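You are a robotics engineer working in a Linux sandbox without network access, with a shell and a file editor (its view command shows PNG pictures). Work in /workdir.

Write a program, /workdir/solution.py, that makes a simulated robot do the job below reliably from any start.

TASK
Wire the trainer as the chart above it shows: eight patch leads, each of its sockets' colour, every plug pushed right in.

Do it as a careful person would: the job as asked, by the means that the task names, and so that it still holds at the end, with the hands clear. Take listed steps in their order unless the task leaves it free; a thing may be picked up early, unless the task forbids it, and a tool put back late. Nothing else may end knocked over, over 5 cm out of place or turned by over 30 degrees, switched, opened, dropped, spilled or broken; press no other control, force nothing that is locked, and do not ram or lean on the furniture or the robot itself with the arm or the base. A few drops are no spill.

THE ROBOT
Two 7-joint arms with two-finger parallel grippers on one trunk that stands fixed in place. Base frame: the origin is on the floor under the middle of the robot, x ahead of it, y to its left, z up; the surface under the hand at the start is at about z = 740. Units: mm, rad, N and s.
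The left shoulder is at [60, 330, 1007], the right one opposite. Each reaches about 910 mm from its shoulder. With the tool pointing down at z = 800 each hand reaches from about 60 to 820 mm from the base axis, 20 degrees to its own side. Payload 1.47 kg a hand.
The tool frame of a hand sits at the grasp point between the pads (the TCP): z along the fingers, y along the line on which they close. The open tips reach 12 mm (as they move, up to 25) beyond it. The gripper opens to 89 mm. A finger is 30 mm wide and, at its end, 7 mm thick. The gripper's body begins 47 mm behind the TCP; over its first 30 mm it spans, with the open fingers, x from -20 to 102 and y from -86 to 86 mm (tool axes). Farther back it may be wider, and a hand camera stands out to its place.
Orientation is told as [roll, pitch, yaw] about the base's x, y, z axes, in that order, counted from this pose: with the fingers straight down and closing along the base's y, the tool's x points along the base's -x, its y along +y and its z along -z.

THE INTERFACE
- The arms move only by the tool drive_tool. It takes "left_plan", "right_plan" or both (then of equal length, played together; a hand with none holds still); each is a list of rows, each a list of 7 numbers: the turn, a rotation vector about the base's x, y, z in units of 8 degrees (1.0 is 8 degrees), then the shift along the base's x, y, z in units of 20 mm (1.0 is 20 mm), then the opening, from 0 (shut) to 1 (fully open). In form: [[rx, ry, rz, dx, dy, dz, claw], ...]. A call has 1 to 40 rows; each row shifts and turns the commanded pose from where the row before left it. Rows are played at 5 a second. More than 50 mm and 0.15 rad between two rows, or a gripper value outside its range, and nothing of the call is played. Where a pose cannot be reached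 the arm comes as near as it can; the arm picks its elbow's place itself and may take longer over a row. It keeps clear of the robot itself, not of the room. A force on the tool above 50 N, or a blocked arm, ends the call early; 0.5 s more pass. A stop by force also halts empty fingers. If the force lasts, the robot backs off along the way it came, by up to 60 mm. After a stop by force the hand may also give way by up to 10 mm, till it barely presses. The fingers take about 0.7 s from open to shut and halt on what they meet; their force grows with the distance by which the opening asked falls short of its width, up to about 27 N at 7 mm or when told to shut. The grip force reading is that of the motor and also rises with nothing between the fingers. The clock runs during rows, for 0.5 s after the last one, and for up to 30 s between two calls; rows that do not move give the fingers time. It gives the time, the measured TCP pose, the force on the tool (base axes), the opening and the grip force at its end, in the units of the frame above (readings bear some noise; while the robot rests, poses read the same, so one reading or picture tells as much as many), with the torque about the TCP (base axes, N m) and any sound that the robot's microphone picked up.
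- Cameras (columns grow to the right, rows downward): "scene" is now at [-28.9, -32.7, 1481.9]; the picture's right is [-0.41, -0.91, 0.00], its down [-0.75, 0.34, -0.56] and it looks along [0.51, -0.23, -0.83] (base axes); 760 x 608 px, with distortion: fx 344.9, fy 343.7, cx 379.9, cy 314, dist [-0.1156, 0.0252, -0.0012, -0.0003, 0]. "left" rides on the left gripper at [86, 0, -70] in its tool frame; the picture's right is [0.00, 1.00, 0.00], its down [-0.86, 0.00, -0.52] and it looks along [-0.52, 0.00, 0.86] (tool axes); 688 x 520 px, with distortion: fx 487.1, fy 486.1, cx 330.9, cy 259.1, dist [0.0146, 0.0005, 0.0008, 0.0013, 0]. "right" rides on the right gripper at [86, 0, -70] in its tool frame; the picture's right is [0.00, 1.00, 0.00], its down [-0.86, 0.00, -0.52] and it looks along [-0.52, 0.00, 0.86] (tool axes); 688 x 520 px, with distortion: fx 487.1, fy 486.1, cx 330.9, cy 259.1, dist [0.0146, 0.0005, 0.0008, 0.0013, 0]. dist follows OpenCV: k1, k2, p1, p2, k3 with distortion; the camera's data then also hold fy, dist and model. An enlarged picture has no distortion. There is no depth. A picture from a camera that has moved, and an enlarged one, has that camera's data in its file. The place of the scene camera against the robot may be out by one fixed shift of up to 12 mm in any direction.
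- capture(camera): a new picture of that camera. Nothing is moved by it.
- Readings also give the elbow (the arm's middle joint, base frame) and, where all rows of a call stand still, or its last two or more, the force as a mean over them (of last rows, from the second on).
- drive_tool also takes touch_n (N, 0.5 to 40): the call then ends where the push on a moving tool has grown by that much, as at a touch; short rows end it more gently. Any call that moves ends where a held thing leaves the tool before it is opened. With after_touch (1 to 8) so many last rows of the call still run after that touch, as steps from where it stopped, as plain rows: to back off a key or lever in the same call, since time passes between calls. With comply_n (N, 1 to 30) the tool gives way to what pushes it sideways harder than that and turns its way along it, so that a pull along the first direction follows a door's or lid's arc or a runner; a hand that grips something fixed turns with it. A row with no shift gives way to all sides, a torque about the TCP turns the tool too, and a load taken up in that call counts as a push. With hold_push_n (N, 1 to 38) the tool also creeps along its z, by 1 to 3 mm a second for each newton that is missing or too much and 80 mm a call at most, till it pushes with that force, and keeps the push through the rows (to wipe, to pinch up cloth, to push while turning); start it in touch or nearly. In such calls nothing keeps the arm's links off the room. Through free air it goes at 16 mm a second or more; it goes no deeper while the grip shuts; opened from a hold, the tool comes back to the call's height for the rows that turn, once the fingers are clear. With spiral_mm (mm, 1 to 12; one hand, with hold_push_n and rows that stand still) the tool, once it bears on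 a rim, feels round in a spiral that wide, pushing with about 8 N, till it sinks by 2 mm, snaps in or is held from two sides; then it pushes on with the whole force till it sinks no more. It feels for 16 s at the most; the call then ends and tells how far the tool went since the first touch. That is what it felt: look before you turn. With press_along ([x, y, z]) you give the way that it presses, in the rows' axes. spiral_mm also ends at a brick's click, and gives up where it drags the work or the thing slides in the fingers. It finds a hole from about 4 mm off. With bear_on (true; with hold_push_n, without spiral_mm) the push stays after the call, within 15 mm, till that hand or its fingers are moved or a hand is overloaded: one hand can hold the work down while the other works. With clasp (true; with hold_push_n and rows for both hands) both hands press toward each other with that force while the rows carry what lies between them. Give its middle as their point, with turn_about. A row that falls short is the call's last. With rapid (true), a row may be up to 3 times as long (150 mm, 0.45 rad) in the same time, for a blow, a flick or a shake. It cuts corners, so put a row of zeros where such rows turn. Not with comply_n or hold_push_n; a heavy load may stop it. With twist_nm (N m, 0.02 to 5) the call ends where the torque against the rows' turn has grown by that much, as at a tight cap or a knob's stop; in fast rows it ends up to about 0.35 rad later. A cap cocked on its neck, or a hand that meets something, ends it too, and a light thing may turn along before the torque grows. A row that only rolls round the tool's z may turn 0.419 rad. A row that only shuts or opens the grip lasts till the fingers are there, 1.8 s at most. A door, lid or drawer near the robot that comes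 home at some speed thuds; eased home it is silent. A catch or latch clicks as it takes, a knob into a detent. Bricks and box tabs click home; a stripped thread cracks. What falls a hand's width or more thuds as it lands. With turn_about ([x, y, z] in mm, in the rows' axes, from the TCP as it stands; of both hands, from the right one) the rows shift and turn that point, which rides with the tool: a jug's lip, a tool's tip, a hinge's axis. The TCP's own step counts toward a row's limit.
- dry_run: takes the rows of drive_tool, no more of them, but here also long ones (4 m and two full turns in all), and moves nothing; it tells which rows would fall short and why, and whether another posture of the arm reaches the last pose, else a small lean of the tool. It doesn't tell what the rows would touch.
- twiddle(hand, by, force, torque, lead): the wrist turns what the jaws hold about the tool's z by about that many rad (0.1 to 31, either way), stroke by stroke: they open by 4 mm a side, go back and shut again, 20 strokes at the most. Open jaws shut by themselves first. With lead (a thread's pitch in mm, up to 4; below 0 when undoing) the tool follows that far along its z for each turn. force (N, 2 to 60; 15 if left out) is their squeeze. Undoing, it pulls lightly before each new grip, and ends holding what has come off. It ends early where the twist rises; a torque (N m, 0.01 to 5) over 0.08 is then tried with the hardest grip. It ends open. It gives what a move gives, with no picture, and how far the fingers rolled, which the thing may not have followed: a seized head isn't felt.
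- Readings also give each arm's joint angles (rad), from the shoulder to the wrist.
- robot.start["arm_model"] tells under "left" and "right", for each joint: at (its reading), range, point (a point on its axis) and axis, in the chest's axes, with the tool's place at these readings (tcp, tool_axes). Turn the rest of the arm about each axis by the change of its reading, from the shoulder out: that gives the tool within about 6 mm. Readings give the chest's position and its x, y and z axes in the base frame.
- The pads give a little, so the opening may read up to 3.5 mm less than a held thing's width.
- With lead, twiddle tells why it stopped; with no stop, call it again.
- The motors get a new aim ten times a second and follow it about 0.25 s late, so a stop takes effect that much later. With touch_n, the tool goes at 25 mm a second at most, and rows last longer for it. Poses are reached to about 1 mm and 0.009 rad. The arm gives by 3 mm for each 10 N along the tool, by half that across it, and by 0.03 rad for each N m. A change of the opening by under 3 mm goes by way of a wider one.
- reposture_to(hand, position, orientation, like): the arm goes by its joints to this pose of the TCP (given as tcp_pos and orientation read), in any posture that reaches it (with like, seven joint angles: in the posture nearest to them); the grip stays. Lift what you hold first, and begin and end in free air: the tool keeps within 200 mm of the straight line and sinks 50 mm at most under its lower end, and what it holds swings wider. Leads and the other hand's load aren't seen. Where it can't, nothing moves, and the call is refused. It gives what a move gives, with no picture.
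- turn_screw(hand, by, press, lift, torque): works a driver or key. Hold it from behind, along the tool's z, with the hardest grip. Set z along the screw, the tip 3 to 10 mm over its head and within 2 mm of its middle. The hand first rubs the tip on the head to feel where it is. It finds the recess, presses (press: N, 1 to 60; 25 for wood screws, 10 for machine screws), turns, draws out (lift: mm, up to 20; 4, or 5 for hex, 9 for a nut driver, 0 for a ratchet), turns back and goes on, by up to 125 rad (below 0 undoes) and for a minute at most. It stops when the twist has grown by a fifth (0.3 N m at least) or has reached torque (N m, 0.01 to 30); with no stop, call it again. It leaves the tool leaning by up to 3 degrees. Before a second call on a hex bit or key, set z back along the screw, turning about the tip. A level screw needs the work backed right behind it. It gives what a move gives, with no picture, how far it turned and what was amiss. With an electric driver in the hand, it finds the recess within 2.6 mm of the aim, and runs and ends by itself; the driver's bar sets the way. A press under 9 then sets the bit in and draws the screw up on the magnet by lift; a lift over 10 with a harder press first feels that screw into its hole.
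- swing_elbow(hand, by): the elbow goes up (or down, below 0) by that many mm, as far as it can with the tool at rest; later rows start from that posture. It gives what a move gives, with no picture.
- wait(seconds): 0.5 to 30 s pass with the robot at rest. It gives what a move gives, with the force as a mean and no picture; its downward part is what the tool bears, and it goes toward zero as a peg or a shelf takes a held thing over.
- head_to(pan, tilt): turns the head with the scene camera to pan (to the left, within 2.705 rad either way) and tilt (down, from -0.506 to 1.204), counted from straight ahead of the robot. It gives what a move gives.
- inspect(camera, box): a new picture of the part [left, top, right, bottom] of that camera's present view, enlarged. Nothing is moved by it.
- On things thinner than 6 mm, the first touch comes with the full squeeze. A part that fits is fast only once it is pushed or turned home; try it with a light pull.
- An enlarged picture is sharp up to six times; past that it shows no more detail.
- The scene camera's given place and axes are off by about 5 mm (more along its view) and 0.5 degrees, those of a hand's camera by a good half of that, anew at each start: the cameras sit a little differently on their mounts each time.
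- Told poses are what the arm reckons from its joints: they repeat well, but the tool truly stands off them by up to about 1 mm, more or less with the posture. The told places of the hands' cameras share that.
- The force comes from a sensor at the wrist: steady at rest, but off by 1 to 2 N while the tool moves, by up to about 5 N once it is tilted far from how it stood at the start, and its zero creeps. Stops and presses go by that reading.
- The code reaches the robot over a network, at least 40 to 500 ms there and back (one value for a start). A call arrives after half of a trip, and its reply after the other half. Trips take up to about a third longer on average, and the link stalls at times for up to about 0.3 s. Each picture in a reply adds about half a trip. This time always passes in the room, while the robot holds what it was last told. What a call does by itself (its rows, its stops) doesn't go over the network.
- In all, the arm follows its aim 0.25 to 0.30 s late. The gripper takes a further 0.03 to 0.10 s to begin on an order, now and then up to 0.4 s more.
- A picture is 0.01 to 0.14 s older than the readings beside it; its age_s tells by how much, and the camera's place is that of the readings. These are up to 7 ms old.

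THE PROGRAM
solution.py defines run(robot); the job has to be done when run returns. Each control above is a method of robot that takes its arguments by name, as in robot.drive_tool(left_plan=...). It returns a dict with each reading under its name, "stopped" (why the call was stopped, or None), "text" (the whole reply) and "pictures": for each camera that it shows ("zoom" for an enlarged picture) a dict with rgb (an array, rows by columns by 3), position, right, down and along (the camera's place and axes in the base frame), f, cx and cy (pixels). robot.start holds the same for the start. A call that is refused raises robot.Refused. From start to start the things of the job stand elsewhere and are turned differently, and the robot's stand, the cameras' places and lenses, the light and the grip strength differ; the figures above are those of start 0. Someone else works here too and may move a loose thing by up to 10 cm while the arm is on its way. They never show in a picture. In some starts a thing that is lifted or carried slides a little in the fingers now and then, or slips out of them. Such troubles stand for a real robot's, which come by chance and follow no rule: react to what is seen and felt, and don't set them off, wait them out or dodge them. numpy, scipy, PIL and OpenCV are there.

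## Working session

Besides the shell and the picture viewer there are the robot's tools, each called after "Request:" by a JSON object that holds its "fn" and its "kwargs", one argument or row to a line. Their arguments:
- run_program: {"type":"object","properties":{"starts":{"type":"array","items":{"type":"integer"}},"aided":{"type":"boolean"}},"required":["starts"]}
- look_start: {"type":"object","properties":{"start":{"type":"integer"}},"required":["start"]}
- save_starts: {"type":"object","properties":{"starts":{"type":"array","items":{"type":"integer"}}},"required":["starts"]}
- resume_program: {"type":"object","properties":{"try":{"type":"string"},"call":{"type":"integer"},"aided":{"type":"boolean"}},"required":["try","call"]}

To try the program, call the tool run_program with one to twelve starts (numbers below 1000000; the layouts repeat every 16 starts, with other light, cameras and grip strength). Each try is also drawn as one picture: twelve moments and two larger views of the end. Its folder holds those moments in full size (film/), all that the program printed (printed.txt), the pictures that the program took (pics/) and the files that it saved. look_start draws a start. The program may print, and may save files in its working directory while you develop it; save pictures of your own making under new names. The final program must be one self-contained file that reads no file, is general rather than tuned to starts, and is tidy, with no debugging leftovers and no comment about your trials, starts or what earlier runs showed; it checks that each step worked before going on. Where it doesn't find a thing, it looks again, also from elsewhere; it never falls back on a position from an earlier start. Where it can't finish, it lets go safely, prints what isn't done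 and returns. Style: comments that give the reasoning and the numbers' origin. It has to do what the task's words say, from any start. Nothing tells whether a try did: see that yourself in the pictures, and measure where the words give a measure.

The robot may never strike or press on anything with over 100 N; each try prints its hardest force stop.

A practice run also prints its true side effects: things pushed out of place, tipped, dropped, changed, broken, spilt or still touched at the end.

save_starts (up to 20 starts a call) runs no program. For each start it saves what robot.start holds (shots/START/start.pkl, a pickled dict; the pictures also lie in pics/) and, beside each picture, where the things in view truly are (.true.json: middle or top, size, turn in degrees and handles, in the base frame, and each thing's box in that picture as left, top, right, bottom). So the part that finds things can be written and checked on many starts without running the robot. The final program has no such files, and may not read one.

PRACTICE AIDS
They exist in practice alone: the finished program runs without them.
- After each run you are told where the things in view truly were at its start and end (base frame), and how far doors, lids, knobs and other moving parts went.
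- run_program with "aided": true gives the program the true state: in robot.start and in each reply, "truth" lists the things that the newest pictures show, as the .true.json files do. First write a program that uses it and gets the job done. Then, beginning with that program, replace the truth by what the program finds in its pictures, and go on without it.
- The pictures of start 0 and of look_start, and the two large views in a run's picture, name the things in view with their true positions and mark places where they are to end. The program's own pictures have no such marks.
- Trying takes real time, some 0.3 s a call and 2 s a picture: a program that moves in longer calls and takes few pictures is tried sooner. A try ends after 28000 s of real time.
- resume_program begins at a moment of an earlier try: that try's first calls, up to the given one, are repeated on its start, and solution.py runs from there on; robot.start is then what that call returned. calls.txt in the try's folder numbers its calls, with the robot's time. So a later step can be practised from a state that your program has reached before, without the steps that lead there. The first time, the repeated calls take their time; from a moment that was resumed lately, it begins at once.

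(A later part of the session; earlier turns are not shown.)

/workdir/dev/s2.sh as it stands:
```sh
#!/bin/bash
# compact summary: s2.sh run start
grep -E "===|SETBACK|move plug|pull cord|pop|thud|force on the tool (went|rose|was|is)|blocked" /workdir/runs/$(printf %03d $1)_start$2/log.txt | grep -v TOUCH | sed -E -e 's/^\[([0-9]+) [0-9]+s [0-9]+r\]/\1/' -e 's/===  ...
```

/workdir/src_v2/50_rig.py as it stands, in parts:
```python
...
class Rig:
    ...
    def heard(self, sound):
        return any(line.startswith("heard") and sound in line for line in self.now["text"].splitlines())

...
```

Request:
{"fn": "run_program", "kwargs": {
  "starts": [16,17,18,19,21,23,25,26,28,29,30,31]
}}

```text
start 16: the program ran to its end; ended at 1482 s after 776 calls; force stops 2, the hardest at 70 N; side effects: none; picture: runs/016_start16/film.png
truly, at the start (base frame, mm): red patch lead middle [367.0, 0.0, 744.0]; red plug middle [345.0, -101.0, 746.0], turned 6.0 degrees; red plug middle [383.0, -97.0, 746.0], turned 6.0 degrees; blue patch lead middle [701.0, 43.0, 743.0]; blue plug middle [629.0, -29.0, 746.0], turned -35.0 degrees; blue plug middle [660.0, -50.0, 746.0], turned -35.0 degrees; yellow patch lead middle [354.0, 91.0, 743.0]; yellow plug middle [341.0, -9.0, 746.0], turned 3.0 degrees; yellow plug middle [378.0, -7.0, 746.0], turned 3.0 degrees; yellow patch lead middle [384.0, -494.0, 743.0]; yellow plug middle [358.0, -397.0, 746.0], turned 4.0 degrees; yellow plug middle [396.0, -394.0, 746.0], turned 4.0 degrees; yellow patch lead middle [515.0, 109.0, 743.0]; yellow plug middle [469.0, 19.0, 746.0], turned -17.0 degrees; yellow plug middle [505.0, 8.0, 746.0], turned -17.0 degrees; green patch lead middle [330.0, -461.0, 748.0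]
truly, at the end (base frame, mm): red patch lead middle [419.0, -109.0, 875.0]; red plug middle [528.0, -93.0, 868.0], turned -46.0 degrees; red plug middle [468.0, -135.0, 808.0], turned 98.0 degrees; blue patch lead middle [430.0, -142.0, 873.0]; blue plug middle [468.0, -93.0, 808.0], turned 65.0 degrees; blue plug middle [528.0, -135.0, 867.0], turned 98.0 degrees; yellow patch lead middle [423.0, -224.0, 879.0]; yellow plug middle [528.0, -261.0, 868.0], turned -39.0 degrees; yellow plug middle [468.0, -177.0, 807.0], turned 100.0 degrees; yellow patch lead middle [423.0, -245.0, 872.0]; yellow plug middle [528.0, -219.0, 867.0], turned -65.0 degrees; yellow plug middle [468.0, -303.0, 807.0], turned 114.0 degrees; yellow patch lead middle [423.0, -200.0, 887.0]; yellow plug middle [468.0, -219.0, 808.0], turned 98.0 degrees; yellow plug middle [528.0, -177.0, 868.0], turned 97.0 degrees; green patch lead middle [433.0, -331.0, 869.0]
All eight leads are in.

start 17: the program ran to its end; ended at 1242 s after 651 calls; force stops 0; side effects: none; picture: runs/016_start17/film.png
truly, at the start (base frame, mm): red patch lead middle [349.0, 257.0, 746.0]; red plug middle [290.0, 174.0, 746.0], turned -6.0 degrees; red plug middle [328.0, 171.0, 746.0], turned -6.0 degrees; blue patch lead middle [659.0, 348.0, 743.0]; blue plug middle [583.0, 281.0, 746.0], turned -38.0 degrees; blue plug middle [613.0, 258.0, 746.0], turned -38.0 degrees; yellow patch lead middle [292.0, 348.0, 743.0]; yellow plug middle [290.0, 246.0, 746.0], turned 9.0 degrees; yellow plug middle [327.0, 252.0, 746.0], turned 9.0 degrees; yellow patch lead middle [481.0, -362.0, 743.0]; yellow plug middle [459.0, -263.0, 746.0], turned 1.0 degrees; yellow plug middle [497.0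, -262.0, 746.0], turned 1.0 degrees; yellow patch lead middle [459.0, 325.0, 743.0]; yellow plug middle [458.0, 223.0, 746.0], turned 10.0 degrees; yellow plug middle [495.0, 230.0, 746.0], turned 10.0 degrees; green patch lead middle [395.0, -300.0, 743.0]
truly, at the end (base frame, mm): red patch lead middle [427.0, 147.0, 890.0]; red plug middle [528.0, 157.0, 867.0], turned -64.0 degrees; red plug middle [468.0, 115.0, 808.0], turned 98.0 degrees; blue patch lead middle [433.0, 106.0, 876.0]; blue plug middle [468.0, 157.0, 807.0], turned 99.0 degrees; blue plug middle [528.0, 115.0, 867.0], turned 97.0 degrees; yellow patch lead middle [430.0, 50.0, 862.0]; yellow plug middle [468.0, 73.0, 808.0], turned 96.0 degrees; yellow plug middle [526.0, -11.0, 869.0], turned -97.0 degrees; yellow patch lead middle [430.0, 9.0, 865.0]; yellow plug middle [468.0, -53.0, 808.0], turned 114.0 degrees; yellow plug middle [528.0, 31.0, 867.0], turned 116.0 degrees; yellow patch lead middle [429.0, 64.0, 892.0]; yellow plug middle [468.0, 31.0, 807.0], turned 97.0 degrees; yellow plug middle [528.0, 73.0, 867.0], turned 83.0 degrees; green patch lead middle [426.0, -86.0, 858.0]
All eight leads are in.

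start 18: the program ran to its end; ended at 1792 s after 903 calls; force stops 0; side effects: none; picture: runs/016_start18/film.png
truly, at the start (base frame, mm): red patch lead middle [355.0, 766.0, 743.0]; red plug middle [329.0, 668.0, 746.0], turned -4.0 degrees; red plug middle [367.0, 665.0, 746.0], turned -4.0 degrees; blue patch lead middle [528.0, 797.0, 743.0]; blue plug middle [531.0, 695.0, 746.0], turned 13.0 degrees; blue plug middle [569.0, 704.0, 746.0], turned 13.0 degrees; yellow patch lead middle [401.0, 182.0, 747.0]; yellow plug middle [339.0, 263.0, 746.0], turned 11.0 degrees; yellow plug middle [376.0, 270.0, 746.0], turned 11.0 degrees; yellow patch lead middle [464.0, 752.0, 743.0]; yellow plug middle [444.0, 653.0, 746.0], turned -1.0 degrees; yellow plug middle [482.0, 653.0, 746.0], turned -1.0 degrees; green patch lead middle [424.0, 71.0, 743.0]; green plug middle [393.0, 167.0, 746.0], turned 7.0 degrees; green plug middle [430.0, 172.0, 746.0], turned 7.0 degrees; green patch lead middle [625.0, 96.0, 743.0]
truly, at the end (base frame, mm): red patch lead middle [370.0, 540.0, 880.0]; red plug middle [418.0, 515.0, 807.0], turned 99.0 degrees; red plug middle [478.0, 557.0, 867.0], turned 98.0 degrees; blue patch lead middle [383.0, 508.0, 879.0]; blue plug middle [418.0, 557.0, 808.0], turned 98.0 degrees; blue plug middle [478.0, 515.0, 867.0], turned 103.0 degrees; yellow patch lead middle [370.0, 456.0, 877.0]; yellow plug middle [418.0, 431.0, 807.0], turned 98.0 degrees; yellow plug middle [478.0, 473.0, 867.0], turned 102.0 degrees; yellow patch lead middle [410.0, 381.0, 893.0]; yellow plug middle [418.0, 347.0, 807.0], turned -124.0 degrees; yellow plug middle [478.0, 431.0, 867.0], turned -116.0 degrees; yellow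 patch lead middle [386.0, 430.0, 906.0]; yellow plug middle [418.0, 473.0, 807.0], turned 99.0 degrees; yellow plug middle [478.0, 389.0, 868.0], turned -132.0 degrees; green patch lead middle [381.0, 318.0, 854.0]
Not done: no plug in upper socket 8 (counted from the left). Last trouble: the pin didn't go into socket 4.

start 19: the program ran to its end; ended at 1226 s after 628 calls; force stops 0; side effects: none; picture: runs/016_start19/film.png
truly, at the start (base frame, mm): red patch lead middle [504.0, 397.0, 743.0]; red plug middle [471.0, 301.0, 746.0], turned -9.0 degrees; red plug middle [508.0, 296.0, 746.0], turned -9.0 degrees; blue patch lead middle [732.0, 543.0, 743.0]; blue plug middle [699.0, 447.0, 746.0], turned -8.0 degrees; blue plug middle [736.0, 442.0, 746.0], turned -8.0 degrees; yellow patch lead middle [537.0, 495.0, 744.0]; yellow plug middle [500.0, 401.0, 746.0], turned -14.0 degrees; yellow plug middle [534.0, 395.0, 746.0], turned -10.0 degrees; yellow patch lead middle [511.0, -97.0, 743.0]; yellow plug middle [521.0, 4.0, 746.0], turned -16.0 degrees; yellow plug middle [557.0, -7.0, 746.0], turned -16.0 degrees; yellow patch lead middle [584.0, 472.0, 743.0]; yellow plug middle [602.0, 373.0, 746.0], turned 19.0 degrees; yellow plug middle [637.0, 386.0, 746.0], turned 22.0 degrees; green patch lead middle [617.0, -169.0, 743.0]
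truly, at the end (base frame, mm): red patch lead middle [583.0, 288.0, 870.0]; red plug middle [678.0, 307.0, 868.0], turned -138.0 degrees; red plug middle [618.0, 265.0, 808.0], turned -82.0 degrees; blue patch lead middle [584.0, 255.0, 876.0]; blue plug middle [618.0, 307.0, 808.0], turned 99.0 degrees; blue plug middle [678.0, 265.0, 868.0], turned 108.0 degrees; yellow patch lead middle [586.0, 152.0, 863.0]; yellow plug middle [618.0, 223.0, 807.0], turned 98.0 degrees; yellow plug middle [678.0, 139.0, 867.0], turned 102.0 degrees; yellow patch lead middle [601.0, 121.0, 889.0]; yellow plug middle [678.0, 181.0, 867.0], turned 33.0 degrees; yellow plug middle [618.0, 97.0, 808.0], turned 117.0 degrees; yellow patch lead middle [589.0, 196.0, 837.0]; yellow plug middle [618.0, 181.0, 808.0], turned 99.0 degrees; yellow plug middle [639.0, 241.0, 826.0], turned -146.0 degrees; green patch lead middle [575.0, 75.0, 851.0]
Not done: no plug in upper socket 3 (counted from the left). Last trouble: the free yellow plug couldn't be taken as it lay.

start 21: the program ran to its end; ended at 1476 s after 756 calls; force stops 0; side effects: none; picture: runs/016_start21/film.png
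truly, at the start (base frame, mm): red patch lead middle [282.0, 276.0, 743.0]; red plug middle [332.0, 188.0, 746.0], turned 40.0 degrees; red plug middle [361.0, 212.0, 746.0], turned 40.0 degrees; blue patch lead middle [661.0, 397.0, 743.0]; blue plug middle [634.0, 299.0, 746.0], turned -5.0 degrees; blue plug middle [672.0, 296.0, 746.0], turned -5.0 degrees; yellow patch lead middle [291.0, 438.0, 743.0]; yellow plug middle [282.0, 337.0, 746.0], turned 6.0 degrees; yellow plug middle [320.0, 340.0, 746.0], turned 6.0 degrees; yellow patch lead middle [471.0, -316.0, 743.0]; yellow plug middle [457.0, -216.0, 746.0], turned -3.0 degrees; yellow plug middle [495.0, -218.0, 746.0], turned -3.0 degrees; yellow patch lead middle [459.0, 392.0, 743.0]; yellow plug middle [417.0, 300.0, 746.0], turned -14.0 degrees; yellow plug middle [453.0, 291.0, 746.0], turned -14.0 degrees; green patch lead middle [402.0, -225.0, 743.0]
truly, at the end (base frame, mm): red patch lead middle [419.0, 190.0, 872.0]; red plug middle [528.0, 207.0, 868.0], turned 14.0 degrees; red plug middle [468.0, 165.0, 808.0], turned 99.0 degrees; blue patch lead middle [433.0, 156.0, 876.0]; blue plug middle [468.0, 207.0, 807.0], turned 99.0 degrees; blue plug middle [528.0, 165.0, 867.0], turned 96.0 degrees; yellow patch lead middle [328.0, 24.0, 792.0]; yellow plug middle [468.0, 81.0, 807.0], turned 98.0 degrees; yellow plug middle [233.0, -16.0, 672.0], turned 145.0 degrees; yellow patch lead middle [459.0, 40.0, 888.0]; yellow plug middle [468.0, -3.0, 807.0], turned 115.0 degrees; yellow plug middle [528.0, 123.0, 868.0], turned -116.0 degrees; yellow patch lead middle [433.0, 57.0, 869.0]; yellow plug middle [468.0, 123.0, 807.0], turned 99.0 degrees; yellow plug middle [528.0, 39.0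, 867.0], turned 97.0 degrees; green patch lead middle [424.0, -29.0, 870.0]
Not done: no plug in upper socket 4 (counted from the left). Last trouble: the free yellow plug couldn't be taken as it lay.

start 23: the program ran to its end; ended at 1177 s after 643 calls; force stops 1, the hardest at 50 N; side effects: none; picture: runs/016_start23/film.png
truly, at the start (base frame, mm): red patch lead middle [298.0, 391.0, 743.0]; red plug middle [308.0, 291.0, 746.0], turned 17.0 degrees; red plug middle [344.0, 301.0, 746.0], turned 17.0 degrees; blue patch lead middle [655.0, 499.0, 743.0]; blue plug middle [615.0, 406.0, 746.0], turned -12.0 degrees; blue plug middle [652.0, 398.0, 746.0], turned -12.0 degrees; yellow patch lead middle [381.0, 473.0, 743.0]; yellow plug middle [379.0, 372.0, 746.0], turned 10.0 degrees; yellow plug middle [416.0, 378.0, 746.0], turned 10.0 degrees; yellow patch lead middle [300.0, -67.0, 743.0]; yellow plug middle [334.0, 28.0, 746.0], turned -31.0 degrees; yellow plug middle [367.0, 8.0, 746.0], turned -31.0 degrees; yellow patch lead middle [497.0, 478.0, 743.0]; yellow plug middle [487.0, 377.0, 746.0], turned 5.0 degrees; yellow plug middle [524.0, 380.0, 746.0], turned 5.0 degrees; green patch lead middle [432.0, -161.0, 743.0]
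truly, at the end (base frame, mm): red patch lead middle [427.0, 263.0, 891.0]; red plug middle [528.0, 307.0, 867.0], turned 14.0 degrees; red plug middle [468.0, 265.0, 807.0], turned 99.0 degrees; blue patch lead middle [433.0, 256.0, 876.0]; blue plug middle [468.0, 307.0, 807.0], turned 98.0 degrees; blue plug middle [528.0, 265.0, 867.0], turned 98.0 degrees; yellow patch lead middle [433.0, 210.0, 899.0]; yellow plug middle [468.0, 181.0, 808.0], turned 99.0 degrees; yellow plug middle [528.0, 223.0, 867.0], turned 97.0 degrees; yellow patch lead middle [405.0, 66.0, 810.0]; yellow plug middle [468.0, 97.0, 808.0], turned 115.0 degrees; yellow plug middle [429.0, -28.0, 747.0], turned -175.0 degrees; yellow patch lead middle [434.0, 158.0, 869.0]; yellow plug middle [468.0, 223.0, 808.0], turned 98.0 degrees; yellow plug middle [528.0, 139.0, 868.0], turned 97.0 degrees; green patch lead middle [435.0, 106.0, 877.0]
Not done: no plug in upper socket 4 (counted from the left). Last trouble: the free yellow plug couldn't be taken as it lay.

start 25: the program ran to its end; ended at 1328 s after 760 calls; force stops 0; side effects: none; picture: runs/016_start25/film.png
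truly, at the start (base frame, mm): red patch lead middle [522.0, 179.0, 743.0]; red plug middle [482.0, 86.0, 746.0], turned -13.0 degrees; red plug middle [519.0, 77.0, 746.0], turned -13.0 degrees; blue patch lead middle [657.0, 310.0, 743.0]; blue plug middle [640.0, 210.0, 746.0], turned 1.0 degrees; blue plug middle [678.0, 211.0, 746.0], turned 1.0 degrees; yellow patch lead middle [499.0, 304.0, 743.0]; yellow plug middle [482.0, 204.0, 746.0], turned 1.0 degrees; yellow plug middle [520.0, 205.0, 746.0], turned 1.0 degrees; yellow patch lead middle [590.0, -414.0, 743.0]; yellow plug middle [556.0, -318.0, 746.0], turned 8.0 degrees; yellow plug middle [594.0, -313.0, 746.0], turned 8.0 degrees; yellow patch lead middle [580.0, 278.0, 743.0]; yellow plug middle [564.0, 178.0, 746.0], turned 1.0 degrees; yellow plug middle [602.0, 179.0, 746.0], turned 1.0 degrees; green patch lead middle [457.0, -317.0, 743.0]
truly, at the end (base frame, mm): red patch lead middle [528.0, 68.0, 862.0]; red plug middle [568.0, 65.0, 808.0], turned 99.0 degrees; red plug middle [628.0, 107.0, 867.0], turned -166.0 degrees; blue patch lead middle [530.0, 64.0, 867.0]; blue plug middle [568.0, 107.0, 808.0], turned 98.0 degrees; blue plug middle [628.0, 65.0, 867.0], turned 97.0 degrees; yellow patch lead middle [527.0, -45.0, 845.0]; yellow plug middle [568.0, -19.0, 808.0], turned 98.0 degrees; yellow plug middle [628.0, -19.0, 867.0], turned 97.0 degrees; yellow patch lead middle [525.0, -66.0, 833.0]; yellow plug middle [568.0, -103.0, 807.0], turned 115.0 degrees; yellow plug middle [539.0, -113.0, 779.0], turned 107.0 degrees; yellow patch lead middle [522.0, -35.0, 845.0]; yellow plug middle [568.0, 23.0, 808.0], turned 99.0 degrees; yellow plug middle [628.0, -61.0, 868.0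], turned 116.0 degrees; green patch lead middle [540.0, -144.0, 856.0]
Not done: no plug in upper socket 3 (counted from the left). Last trouble: the free red plug couldn't be taken as it lay.

start 26: the program ran to its end; ended at 1170 s after 611 calls; force stops 0; side effects: none; picture: runs/016_start26/film.png
truly, at the start (base frame, mm): red patch lead middle [510.0, 508.0, 743.0]; red plug middle [476.0, 413.0, 746.0], turned -9.0 degrees; red plug middle [513.0, 407.0, 746.0], turned -9.0 degrees; blue patch lead middle [714.0, 634.0, 743.0]; blue plug middle [642.0, 562.0, 746.0], turned -34.0 degrees; blue plug middle [673.0, 541.0, 746.0], turned -34.0 degrees; yellow patch lead middle [444.0, 593.0, 743.0]; yellow plug middle [428.0, 493.0, 746.0], turned 2.0 degrees; yellow plug middle [466.0, 494.0, 746.0], turned 2.0 degrees; yellow patch lead middle [574.0, -59.0, 743.0]; yellow plug middle [553.0, 40.0, 746.0], turned 1.0 degrees; yellow plug middle [591.0, 40.0, 746.0], turned 1.0 degrees; yellow patch lead middle [560.0, 653.0, 743.0]; yellow plug middle [550.0, 552.0, 746.0], turned 5.0 degrees; yellow plug middle [588.0, 555.0, 746.0], turned 5.0 degrees; green patch lead middle [531.0, -133.0, 743.0]
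truly, at the end (base frame, mm): red patch lead middle [522.0, 377.0, 884.0]; red plug middle [568.0, 365.0, 808.0], turned 99.0 degrees; red plug middle [628.0, 407.0, 867.0], turned 114.0 degrees; blue patch lead middle [530.0, 367.0, 885.0]; blue plug middle [568.0, 407.0, 807.0], turned 98.0 degrees; blue plug middle [628.0, 365.0, 867.0], turned 102.0 degrees; yellow patch lead middle [522.0, 299.0, 886.0]; yellow plug middle [568.0, 281.0, 807.0], turned 99.0 degrees; yellow plug middle [628.0, 323.0, 868.0], turned 103.0 degrees; yellow patch lead middle [589.0, 265.0, 886.0]; yellow plug middle [568.0, 197.0, 808.0], turned 111.0 degrees; yellow plug middle [628.0, 281.0, 868.0], turned -84.0 degrees; yellow patch lead middle [523.0, 276.0, 878.0]; yellow plug middle [628.0, 239.0, 868.0], turned -45.0 degrees; yellow plug middle [568.0, 323.0, 807.0], turned 99.0 degrees; green patch lead middle [608.0, 142.0, 877.0]
All eight leads are in.

start 28: the program ran to its end; ended at 1669 s after 926 calls; force stops 1, the hardest at 50 N; side effects: none; picture: runs/016_start28/film.png
truly, at the start (base frame, mm): red patch lead middle [554.0, 348.0, 743.0]; red plug middle [535.0, 249.0, 746.0], turned -1.0 degrees; red plug middle [573.0, 249.0, 746.0], turned -1.0 degrees; blue patch lead middle [769.0, 314.0, 743.0]; blue plug middle [805.0, 220.0, 746.0], turned 32.0 degrees; blue plug middle [837.0, 240.0, 746.0], turned 32.0 degrees; yellow patch lead middle [464.0, 285.0, 743.0]; yellow plug middle [434.0, 188.0, 746.0], turned -6.0 degrees; yellow plug middle [472.0, 184.0, 746.0], turned -6.0 degrees; yellow patch lead middle [572.0, -266.0, 745.0]; yellow plug middle [542.0, -169.0, 746.0], turned 3.0 degrees; yellow plug middle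 [580.0, -167.0, 746.0], turned 3.0 degrees; yellow patch lead middle [625.0, 332.0, 743.0]; yellow plug middle [625.0, 230.0, 746.0], turned 11.0 degrees; yellow plug middle [662.0, 238.0, 746.0], turned 11.0 degrees; green patch lead middle [576.0, -379.0, 743.0]
truly, at the end (base frame, mm): red patch lead middle [569.0, 145.0, 870.0]; red plug middle [678.0, 157.0, 868.0], turned -37.0 degrees; red plug middle [618.0, 115.0, 808.0], turned 99.0 degrees; blue patch lead middle [621.0, 129.0, 840.0]; blue plug middle [618.0, 157.0, 807.0], turned 99.0 degrees; blue plug middle [607.0, 201.0, 784.0], turned -94.0 degrees; yellow patch lead middle [571.0, 11.0, 866.0]; yellow plug middle [678.0, 31.0, 868.0], turned -22.0 degrees; yellow plug middle [618.0, 31.0, 808.0], turned 101.0 degrees; yellow patch lead middle [591.0, 7.0, 873.0]; yellow plug middle [618.0, -53.0, 808.0], turned 115.0 degrees; yellow plug middle [667.0, 70.0, 874.0], turned 26.0 degrees; yellow patch lead middle [589.0, 107.0, 784.0]; yellow plug middle [616.0, 73.0, 810.0], turned 98.0 degrees; yellow plug middle [528.0, 235.0, 746.0], turned -150.0 degrees; green patch lead middle [595.0, -85.0, 864.0]
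Not done: no plug in upper socket 2, upper socket 3, upper socket 5 (counted from the left). Last trouble: the free blue plug couldn't be taken as it lay.

start 29: the program ran to its end; ended at 1216 s after 582 calls; force stops 0; side effects: none; picture: runs/016_start29/film.png
truly, at the start (base frame, mm): red patch lead middle [458.0, 539.0, 745.0]; red plug middle [421.0, 443.0, 746.0], turned -6.0 degrees; red plug middle [459.0, 439.0, 746.0], turned -6.0 degrees; blue patch lead middle [609.0, 690.0, 743.0]; blue plug middle [599.0, 589.0, 746.0], turned 5.0 degrees; blue plug middle [637.0, 593.0, 746.0], turned 5.0 degrees; yellow patch lead middle [388.0, 627.0, 743.0]; yellow plug middle [392.0, 526.0, 746.0], turned 13.0 degrees; yellow plug middle [429.0, 535.0, 746.0], turned 13.0 degrees; yellow patch lead middle [445.0, 99.0, 745.0]; yellow plug middle [403.0, 190.0, 746.0], turned 13.0 degrees; yellow plug middle [440.0, 198.0, 746.0], turned 13.0 degrees; yellow patch lead middle [531.0, 620.0, 743.0]; yellow plug middle [516.0, 520.0, 746.0], turned 3.0 degrees; yellow plug middle [554.0, 521.0, 746.0], turned 3.0 degrees; green patch lead middle [522.0, 2.0, 743.0]
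truly, at the end (base frame, mm): red patch lead middle [473.0, 441.0, 886.0]; red plug middle [518.0, 415.0, 807.0], turned 98.0 degrees; red plug middle [578.0, 457.0, 867.0], turned 103.0 degrees; blue patch lead middle [481.0, 409.0, 878.0]; blue plug middle [518.0, 457.0, 807.0], turned 98.0 degrees; blue plug middle [578.0, 415.0, 867.0], turned 98.0 degrees; yellow patch lead middle [485.0, 306.0, 868.0]; yellow plug middle [518.0, 373.0, 807.0], turned 99.0 degrees; yellow plug middle [578.0, 289.0, 867.0], turned 97.0 degrees; yellow patch lead middle [469.0, 296.0, 874.0]; yellow plug middle [578.0, 331.0, 867.0], turned -133.0 degrees; yellow plug middle [518.0, 247.0, 808.0], turned 115.0 degrees; yellow patch lead middle [492.0, 361.0, 894.0]; yellow plug middle [518.0, 331.0, 807.0], turned 98.0 degrees; yellow plug middle [578.0, 373.0, 867.0], turned -166.0 degrees; green patch lead middle [473.0, 226.0, 858.0]
All eight leads are in.

start 30: the program ran to its end; ended at 1261 s after 673 calls; force stops 0; side effects: none; picture: runs/016_start30/film.png
truly, at the start (base frame, mm): red patch lead middle [274.0, 150.0, 743.0]; red plug middle [326.0, 66.0, 746.0], turned 39.0 degrees; red plug middle [355.0, 89.0, 746.0], turned 39.0 degrees; blue patch lead middle [544.0, 298.0, 743.0]; blue plug middle [530.0, 198.0, 746.0], turned 2.0 degrees; blue plug middle [567.0, 199.0, 746.0], turned 2.0 degrees; yellow patch lead middle [289.0, 306.0, 743.0]; yellow plug middle [271.0, 206.0, 746.0], turned 1.0 degrees; yellow plug middle [309.0, 206.0, 746.0], turned 1.0 degrees; yellow patch lead middle [354.0, -367.0, 743.0]; yellow plug middle [333.0, -268.0, 746.0], turned 1.0 degrees; yellow plug middle [371.0, -267.0, 746.0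], turned 1.0 degrees; yellow patch lead middle [397.0, 269.0, 743.0]; yellow plug middle [402.0, 168.0, 746.0], turned 14.0 degrees; yellow plug middle [439.0, 177.0, 746.0], turned 14.0 degrees; green patch lead middle [356.0, -443.0, 744.0]
truly, at the end (base frame, mm): red patch lead middle [370.0, 31.0, 879.0]; red plug middle [418.0, 15.0, 808.0], turned 91.0 degrees; red plug middle [478.0, 57.0, 867.0], turned 98.0 degrees; blue patch lead middle [373.0, 38.0, 874.0]; blue plug middle [478.0, 15.0, 868.0], turned 22.0 degrees; blue plug middle [418.0, 57.0, 807.0], turned 92.0 degrees; yellow patch lead middle [376.0, -80.0, 855.0]; yellow plug middle [478.0, -111.0, 867.0], turned 11.0 degrees; yellow plug middle [418.0, -27.0, 807.0], turned 92.0 degrees; yellow patch lead middle [381.0, -99.0, 853.0]; yellow plug middle [418.0, -153.0, 808.0], turned 114.0 degrees; yellow plug middle [478.0, -69.0, 867.0], turned 115.0 degrees; yellow patch lead middle [370.0, -46.0, 879.0]; yellow plug middle [418.0, -69.0, 808.0], turned 92.0 degrees; yellow plug middle [478.0, -27.0, 867.0], turned 98.0 degrees; green patch lead middle [384.0, -186.0, 859.0]
Not done: no plug in upper socket 8 (counted from the left). Last trouble: the left hand was stopped: stopped in row 3 (left hand): the held thing left the tool; the commanded pose is now the measured one.

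start 31: the program ran to its end; ended at 1146 s after 547 calls; force stops 0; side effects: none; picture: runs/016_start31/film.png
truly, at the start (base frame, mm): red patch lead middle [556.0, 409.0, 743.0]; red plug middle [494.0, 328.0, 746.0], turned -27.0 degrees; red plug middle [528.0, 311.0, 746.0], turned -27.0 degrees; blue patch lead middle [845.0, 514.0, 743.0]; blue plug middle [780.0, 436.0, 746.0], turned -29.0 degrees; blue plug middle [813.0, 417.0, 746.0], turned -30.0 degrees; yellow patch lead middle [501.0, 512.0, 743.0]; yellow plug middle [443.0, 429.0, 746.0], turned -24.0 degrees; yellow plug middle [477.0, 413.0, 746.0], turned -24.0 degrees; yellow patch lead middle [625.0, -190.0, 743.0]; yellow plug middle [606.0, -90.0, 746.0], turned 0.0 degrees; yellow plug middle [644.0, -90.0, 746.0], turned 0.0 degrees; yellow patch lead middle [714.0, 486.0, 743.0]; yellow plug middle [690.0, 388.0, 746.0], turned -3.0 degrees; yellow plug middle [728.0, 386.0, 746.0], turned -3.0 degrees; green patch lead middle [546.0, -224.0, 743.0]
truly, at the end (base frame, mm): red patch lead middle [571.0, 299.0, 862.0]; red plug middle [678.0, 307.0, 868.0], turned -20.0 degrees; red plug middle [618.0, 265.0, 807.0], turned 99.0 degrees; blue patch lead middle [630.0, 275.0, 883.0]; blue plug middle [618.0, 307.0, 808.0], turned 99.0 degrees; blue plug middle [678.0, 265.0, 868.0], turned 77.0 degrees; yellow patch lead middle [571.0, 218.0, 871.0]; yellow plug middle [678.0, 223.0, 868.0], turned -29.0 degrees; yellow plug middle [618.0, 181.0, 807.0], turned 99.0 degrees; yellow patch lead middle [584.0, 164.0, 867.0]; yellow plug middle [618.0, 97.0, 808.0], turned 114.0 degrees; yellow plug middle [678.0, 181.0, 867.0], turned -146.0 degrees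; yellow patch lead middle [580.0, 166.0, 875.0]; yellow plug middle [618.0, 223.0, 808.0], turned 98.0 degrees; yellow plug middle [678.0, 139.0, 868.0], turned 102.0 degrees; green patch lead middle [591.0, 117.0, 878.0]
All eight leads are in.
```

```bash
cd /workdir
sed -i 's/grep -E "===|SETBACK|\\] lay |move plug|/grep -E "===|SETBACK|move plug|pull cord|pop|thud|/' dev/s2.sh; cat > dev/s3.sh <<'EOF'
#!/bin/bash
# very compact summary: s3.sh run start
grep -E "===|SETBACK|move plug|pull cord|heard.*(pop|thud)" /workdir/runs/$(printf %03d $1)_start$2/log.txt | sed -E -e 's/^\[([0-9]+) [0-9]+s [0-9]+r\]/\1/' -e 's/=== lead ([0-9]+) ([0-9]+) None/==B\2/' -e 's/=== lead ([0-9]+) ([0-9]+) ([0-9]+)/==T\1/' -e 's/([0-9])\.[0-9]*/\1/g' -e 's/drive_tool.*heard.*(pop|thud).*/\U\1/' -e 's/reposture_to.*heard.*(pop|thud).*/\U\1/' -e 's/  */ /g' -e 's/SETBACK/!!/' -e 's/ to \[.*//' -e 's/the (left|right) hand was stopped: stopped in row [0-9]+ \((left|right) hand\): /STOP /' -e 's/the force on the tool changed by as much as was asked.*/touch/' -e "s/the free [a-z]+ plug couldn't be taken as it lay/not taken/" | cut -c1-${3:-62} | awk '{ if ($2 ~ /^==/) printf " %s@%s", substr($2,3),$1; else printf " {%s}", $0 } END {print ""}'
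EOF
chmod +x dev/s3.sh; for s in 16 17 18 19 21 23 25 26 28 29 30 31; do echo "--$s"; dev/s3.sh 16 $s; done
```

```text
--16
 B12@15 B13@47 B14@75 T5@100 B15@123 T6@149 T7@172 {229 !! the pin didn't go into socket 7} T7@235 {245 move plug green [-145 -142 6 ]} {259 !! not taken} T7@260 {264 move plug green [-174 77 6 ]} {277 !! not taken} T7@278 {281 move plug green [-173 131 6 ]} {297 !! not taken} T7@298 {311 !! the green plug isn't where it was} T7@312 {366 !! the pin didn't go into socket 7} T7@372 B11@405 T3@448 B10@473 T4@513 T2@537 B9@562 B8@596 {613 !! no blue lead could be taken} B8@614 {634 !! no blue lead could be taken} B8@635 {654 !! STOP the force on the tool passed its limit at 70 N (th} B8@660 {671 !! no way to the blue plug} B8@672 T1@705 T0@728
--17
 B12@12 B13@44 B14@75 T5@111 B15@135 {197 !! the pin didn't go into socket 15} {198 !! the right hand fell short of its pose} B15@200 {201 THUD} T6@233 B11@257 T3@296 {300 move plug yellow [-162 -229 6 ]} {314 !! not taken} T3@315 T7@341 B10@371 T4@403 {428 !! the yellow plug didn't snap into socket 4} T4@433 {436 move plug yellow [-162 -111 6 ]} {453 !! STOP touch} T4@454 T2@492 B9@516 B8@548 T1@594 T0@618
--18
 B12@11 B13@45 B14@80 T5@122 {127 !! no way to the green plug} T5@128 {131 move plug green [-157 -276 6 ]} {143 !! not taken} T5@144 {146 move plug green [-151 -247 6 ]} {158 !! not taken} T5@159 {161 move plug green [-175 -276 6 ]} {174 !! not taken} T5@175 B15@202 {224 !! the green plug slipped out of the fingers} B15@228 {246 THUD} {246 !! STOP the held thing left the tool; the commanded pose i} B15@248 {261 THUD} {261 !! STOP the held thing left the tool; the commanded pose i} B15@263 {280 !! the left hand fell short of its pose} {281 !! the left hand fell short of its pose} {282 THUD} B15@283 T6@328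 T7@356 {369 !! not taken} T7@370 {382 !! not taken} T7@383 {395 !! not taken} T7@396 {405 move plug green [-260 -70 6 ]} {406 !! no way to the green plug} T7@407 {416 move plug green [-260 -70 6 ]} {426 !! the green plug isn't where it was} T7@427 {439 move plug green [-259 -70 6 ]} {452 !! the green plug isn't where it was} T7@453 {464 move plug green [-259 -69 6 ]} {465 !! no way to the green plug} T7@466 {475 move plug green [-259 -69 6 ]} {489 !! the green plug isn't where it was} T7@490 {503 !! not taken} T7@504 {514 !! not taken} T7@515 {525 !! not taken} T7@526 {536 !! not taken} B11@537 T3@570 B10@595 T4@620 {671 !! the pin didn't go into socket 4} T4@676 T2@724 B9@750 B8@779 T1@820 T0@865
--19
 B12@13 B13@50 B14@83 T5@109 B15@137 {149 !! the fingers didn't close on the green lead alone} B15@152 {163 !! the fingers didn't close on the green lead alone} B15@166 T6@192 B11@219 T3@250 T7@277 B10@302 T4@332 T2@357 {383 !! the yellow plug slipped out of the fingers} T2@387 {398 !! not taken} T2@399 {409 !! not taken} T2@410 {420 !! not taken} T2@421 {431 !! not taken} T2@432 {442 !! not taken} T2@443 {453 !! not taken} T2@454 {464 !! not taken} T2@465 {475 !! not taken} T2@476 {486 !! not taken} T2@487 {497 !! not taken} T2@498 {508 !! not taken} B9@509 B8@541 T1@568 T0@592
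--21
 B12@12 B13@44 B14@74 T5@101 B15@125 T6@155 T7@180 B11@205 T3@240 {245 move plug yellow [-145 -190 6 ]} {259 !! not taken} B10@260 T4@295 T2@320 {339 !! the fingers didn't close on the yellow lead alone} T2@342 {352 !! the fingers didn't close on the yellow lead alone} T2@355 {370 !! STOP touch} T2@371 {405 !! the yellow plug slipped out of the fingers} T2@409 {427 !! the yellow plug isn't where it was} T2@428 {439 !! the yellow plug isn't where it was} T2@440 {452 !! the yellow plug isn't where it was} T2@453 {456 move plug yellow [-61 96 6 ]} {471 !! not taken} T2@472 T3@505 {518 !! not taken} T3@519 {529 !! not taken} T3@530 {540 !! not taken} T3@541 {551 !! not taken} T3@552 {562 !! not taken} T3@563 {573 !! not taken} T3@574 {584 !! not taken} T3@585 {595 !! not taken} T3@596 {606 !! not taken} T3@607 {617 !! not taken} T3@618 {628 !! not taken} B9@629 B8@660 T1@697 T0@724
--23
 B12@11 B13@43 B14@80 T5@110 B15@134 T6@167 T7@191 B11@221 T3@252 {267 !! the fingers didn't close on the yellow lead alone} T3@270 {290 !! the fingers didn't close on the yellow lead alone} B10@293 T4@320 T2@345 {364 !! the fingers didn't close on the yellow lead alone} T2@367 {378 !! the fingers didn't close on the yellow lead alone} T2@381 {396 !! STOP touch} T2@397 T3@427 {438 move plug yellow [ -81 -202 6 ]} {444 !! the fingers came down on something} T3@447 {451 move plug yellow [ -81 -201 6 ]} {457 !! the fingers came down on something} T3@460 {464 move plug yellow [ -81 -201 6 ]} {467 !! the right arm was stopped: stopped (right hand): the fo} T3@470 {473 move plug yellow [ -81 -200 6 ]} {479 !! the fingers came down on something} T3@482 {486 move plug yellow [ -81 -201 6 ]} {492 !! the fingers came down on something} T3@495 {500 !! not taken} T3@501 {505 !! not taken} T3@506 {510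 !! not taken} T3@511 {515 !! not taken} T3@516 {520 !! not taken} B9@521 B8@553 T1@584 T0@609
--25
 B12@12 B13@45 B14@74 T5@101 B15@125 T6@153 T7@177 {194 !! the fingers didn't close on the green lead alone} T7@197 {243 !! the pin didn't go into socket 7} T7@248 B11@274 T3@304 {320 !! the yellow plug slipped out of the fingers} T3@322 B10@355 T4@396 {414 !! the fingers didn't close on the yellow lead alone} T4@417 T2@440 {452 !! not taken} T2@453 {463 !! not taken} T2@464 {474 !! not taken} T2@475 {485 !! not taken} T2@486 {496 !! not taken} T2@497 {507 !! not taken} T2@508 {518 !! not taken} T2@519 {529 !! not taken} T2@530 {540 !! not taken} T2@541 {551 !! not taken} T2@552 {562 !! not taken} T2@563 {573 !! not taken} B9@574 B8@603 T1@634 T0@659 {662 move plug red [-164 -10 6 ]} {666 !! the fingers came down on something} T0@669 {671 move plug red [-164 -9 6 ]} {674 !! the left hand fell short of its pose} T0@677 {679 move plug red [-164 -9 6 ]} {684 !! the left hand fell short of its pose} T0@687 {692 move plug red [-164 -10 6 ]} {699 !! the fingers came down on something} T0@702 {706 move plug red [-164 -10 6 ]} {720 !! not taken} T0@721
--26
 B12@17 B13@50 B14@87 {132 !! the green plug didn't snap into socket 14} B14@137 T5@164 {206 !! the green plug didn't snap into socket 5} T5@211 B15@234 T6@272 T7@297 B11@331 T3@360 {375 !! the fingers didn't close on the yellow lead alone} T3@378 B10@406 T4@432 T2@457 B9@481 B8@510 {512 move plug blue [ 30 294 6 ]} {524 !! a lead had to be moved first} B8@525 T1@550 T0@575
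--28
 B12@11 B13@46 B14@81 T5@108 {111 move plug green [-125 -174 6 ]} {125 !! not taken} T5@126 B15@150 T6@181 T7@205 {208 move plug green [-198 81 6 ]} {220 !! not taken} T7@221 B11@245 T3@276 {281 !! not taken} T3@282 {284 move plug yellow [-113 -121 6 ]} {288 !! the right arm was stopped: stopped (right hand): the fo} T3@291 {296 pull cord yellow [-138 67 1]} {307 !! not taken} T3@308 {317 move plug yellow [-113 -122 6 ]} {332 !! the right hand fell short of its pose} T3@333 B10@363 T4@401 {406 pull cord yellow [-127 209 1]} {409 !! the fingers came down on something} T4@412 {416 pull cord yellow [-127 209 1]} {419 !! the fingers came down on something} T4@422 {427 pull cord yellow [-127 209 1]} {431 !! the fingers came down on something} T4@434 {438 !! not taken} T4@439 {443 !! not taken} T4@444 {448 !! not taken} T4@449 {453 !! not taken} T4@454 {458 !! not taken} T4@459 {463 pull cord yellow [-126 209 1]} {470 !! the fingers didn't close on the yellow lead alone} T4@473 {477 pull cord yellow [-116 209 1]} {481 !! the fingers came down on something} T4@484 {488 pull cord yellow [-116 209 1]} {496 !! the fingers didn't close on the yellow lead alone} T4@499 {503 pull cord yellow [-115 209 1]} {506 !! the fingers came down on something} T2@509 {541 !! the yellow plug slipped out of the fingers} T2@545 {556 !! not taken} T2@557 {567 !! not taken} T2@568 {578 !! not taken} T2@579 {589 !! not taken} T2@590 {600 !! not taken} T2@601 {611 !! not taken} T2@612 {622 !! not taken} T2@623 {633 !! not taken} T2@634 {644 !! not taken} T2@645 {655 !! not taken} T2@656 {666 !! not taken} B9@667 B8@698 {704 pull cord blue [131 242 1]} {714 !! a lead had to be moved first} B8@717 T1@743 {758 !! the fingers didn't close on the blue lead alone} T1@761 {782 !! STOP the held thing left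 the tool; the commanded pose i} T1@786 {798 !! not taken} T1@799 {807 move plug blue [-33 216 6 ]} {814 !! the blue plug isn't where it was} T1@815 {825 !! not taken} T1@826 {836 !! not taken} T1@837 {847 !! not taken} T1@848 {858 !! not taken} T1@859 {869 !! not taken} T1@870 {880 !! not taken} T1@881 {892 !! not taken} T0@893
--29
 B12@11 B13@44 B14@79 T5@106 B15@131 T6@168 {171 move plug green [-171 -309 6 ]} {183 !! not taken} T6@184 T7@211 {215 move plug green [-195 -231 6 ]} {233 !! STOP touch} T7@234 B11@263 B10@304 T4@330 T2@355 {367 !! the fingers didn't close on the yellow lead alone} T2@370 T3@393 {442 !! the pin didn't go into socket 3} T3@447 B9@471 B8@500 T1@525 T0@549
--30
 B12@13 B13@46 B14@77 T5@103 B15@127 T6@156 T7@180 {196 !! the fingers didn't close on the green lead alone} T7@199 {214 !! the fingers didn't close on the green lead alone} T7@217 {232 THUD} {233 !! the fingers didn't close on the green lead alone} T7@236 {251 !! STOP touch} T7@252 {264 !! the fingers didn't close on the green lead alone} T7@267 {277 !! the fingers didn't close on the green lead alone} T7@280 {296 !! STOP touch} T7@297 {321 !! STOP touch} B11@322 T3@363 T7@388 {405 !! the right arm was stopped: stopped (right hand): the he} T7@407 {420 !! the fingers didn't close on the green lead alone} T7@423 {434 !! the fingers didn't close on the green lead alone} T7@437 {438 THUD} {456 !! the left hand can't be turned with the lead in it} B10@462 T4@491 T2@516 B9@540 {554 !! STOP the held thing left the tool; the commanded pose i} B9@556 B8@589 T1@618 T0@645
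--31
 B12@12 B13@46 B14@77 T5@104 B15@128 T6@154 T7@183 B11@211 T3@241 {257 !! the fingers didn't close on the yellow lead alone} T3@260 B10@290 T4@318 T2@343 B9@367 B8@400 {404 pull cord blue [142 310 1]} {414 !! a lead had to be moved first} B8@417 T1@452 {457 pull cord blue [-160 255 1]} {467 !! not taken} T1@468 {470 move plug blue [-160 -75 6 ]} {484 !! not taken} T1@485 T0@512
```

```bash
cd /workdir; wc -l src/*.py; ls; ls dev
```

```text
   115 src/10_geometry.py
   137 src/20_arm.py
   143 src/30_camera.py
   141 src/40_trainer.py
   251 src/45_plugs.py
   287 src/50_rig.py
   234 src/55_plans.py
   795 src/60_job.py
  2103 total
build.sh
dev
pics
runs
shots
solution.py
src
src_v1
src_v2
src_v3
src_v4
start0
tmp
base0.py
devlib.py
e1.py
e10.py
e2.py
e3.py
e4.py
e5.py
e6.py
e7.py
e8.py
e9.py
ed.py
feas.py
feas2.py
feas3.py
ins.py
kin0.py
lanes.py
lg.sh
mt.py
off.py
orders.py
push.py
pv.py
s2.sh
s3.sh
sum.sh
undef.py
```

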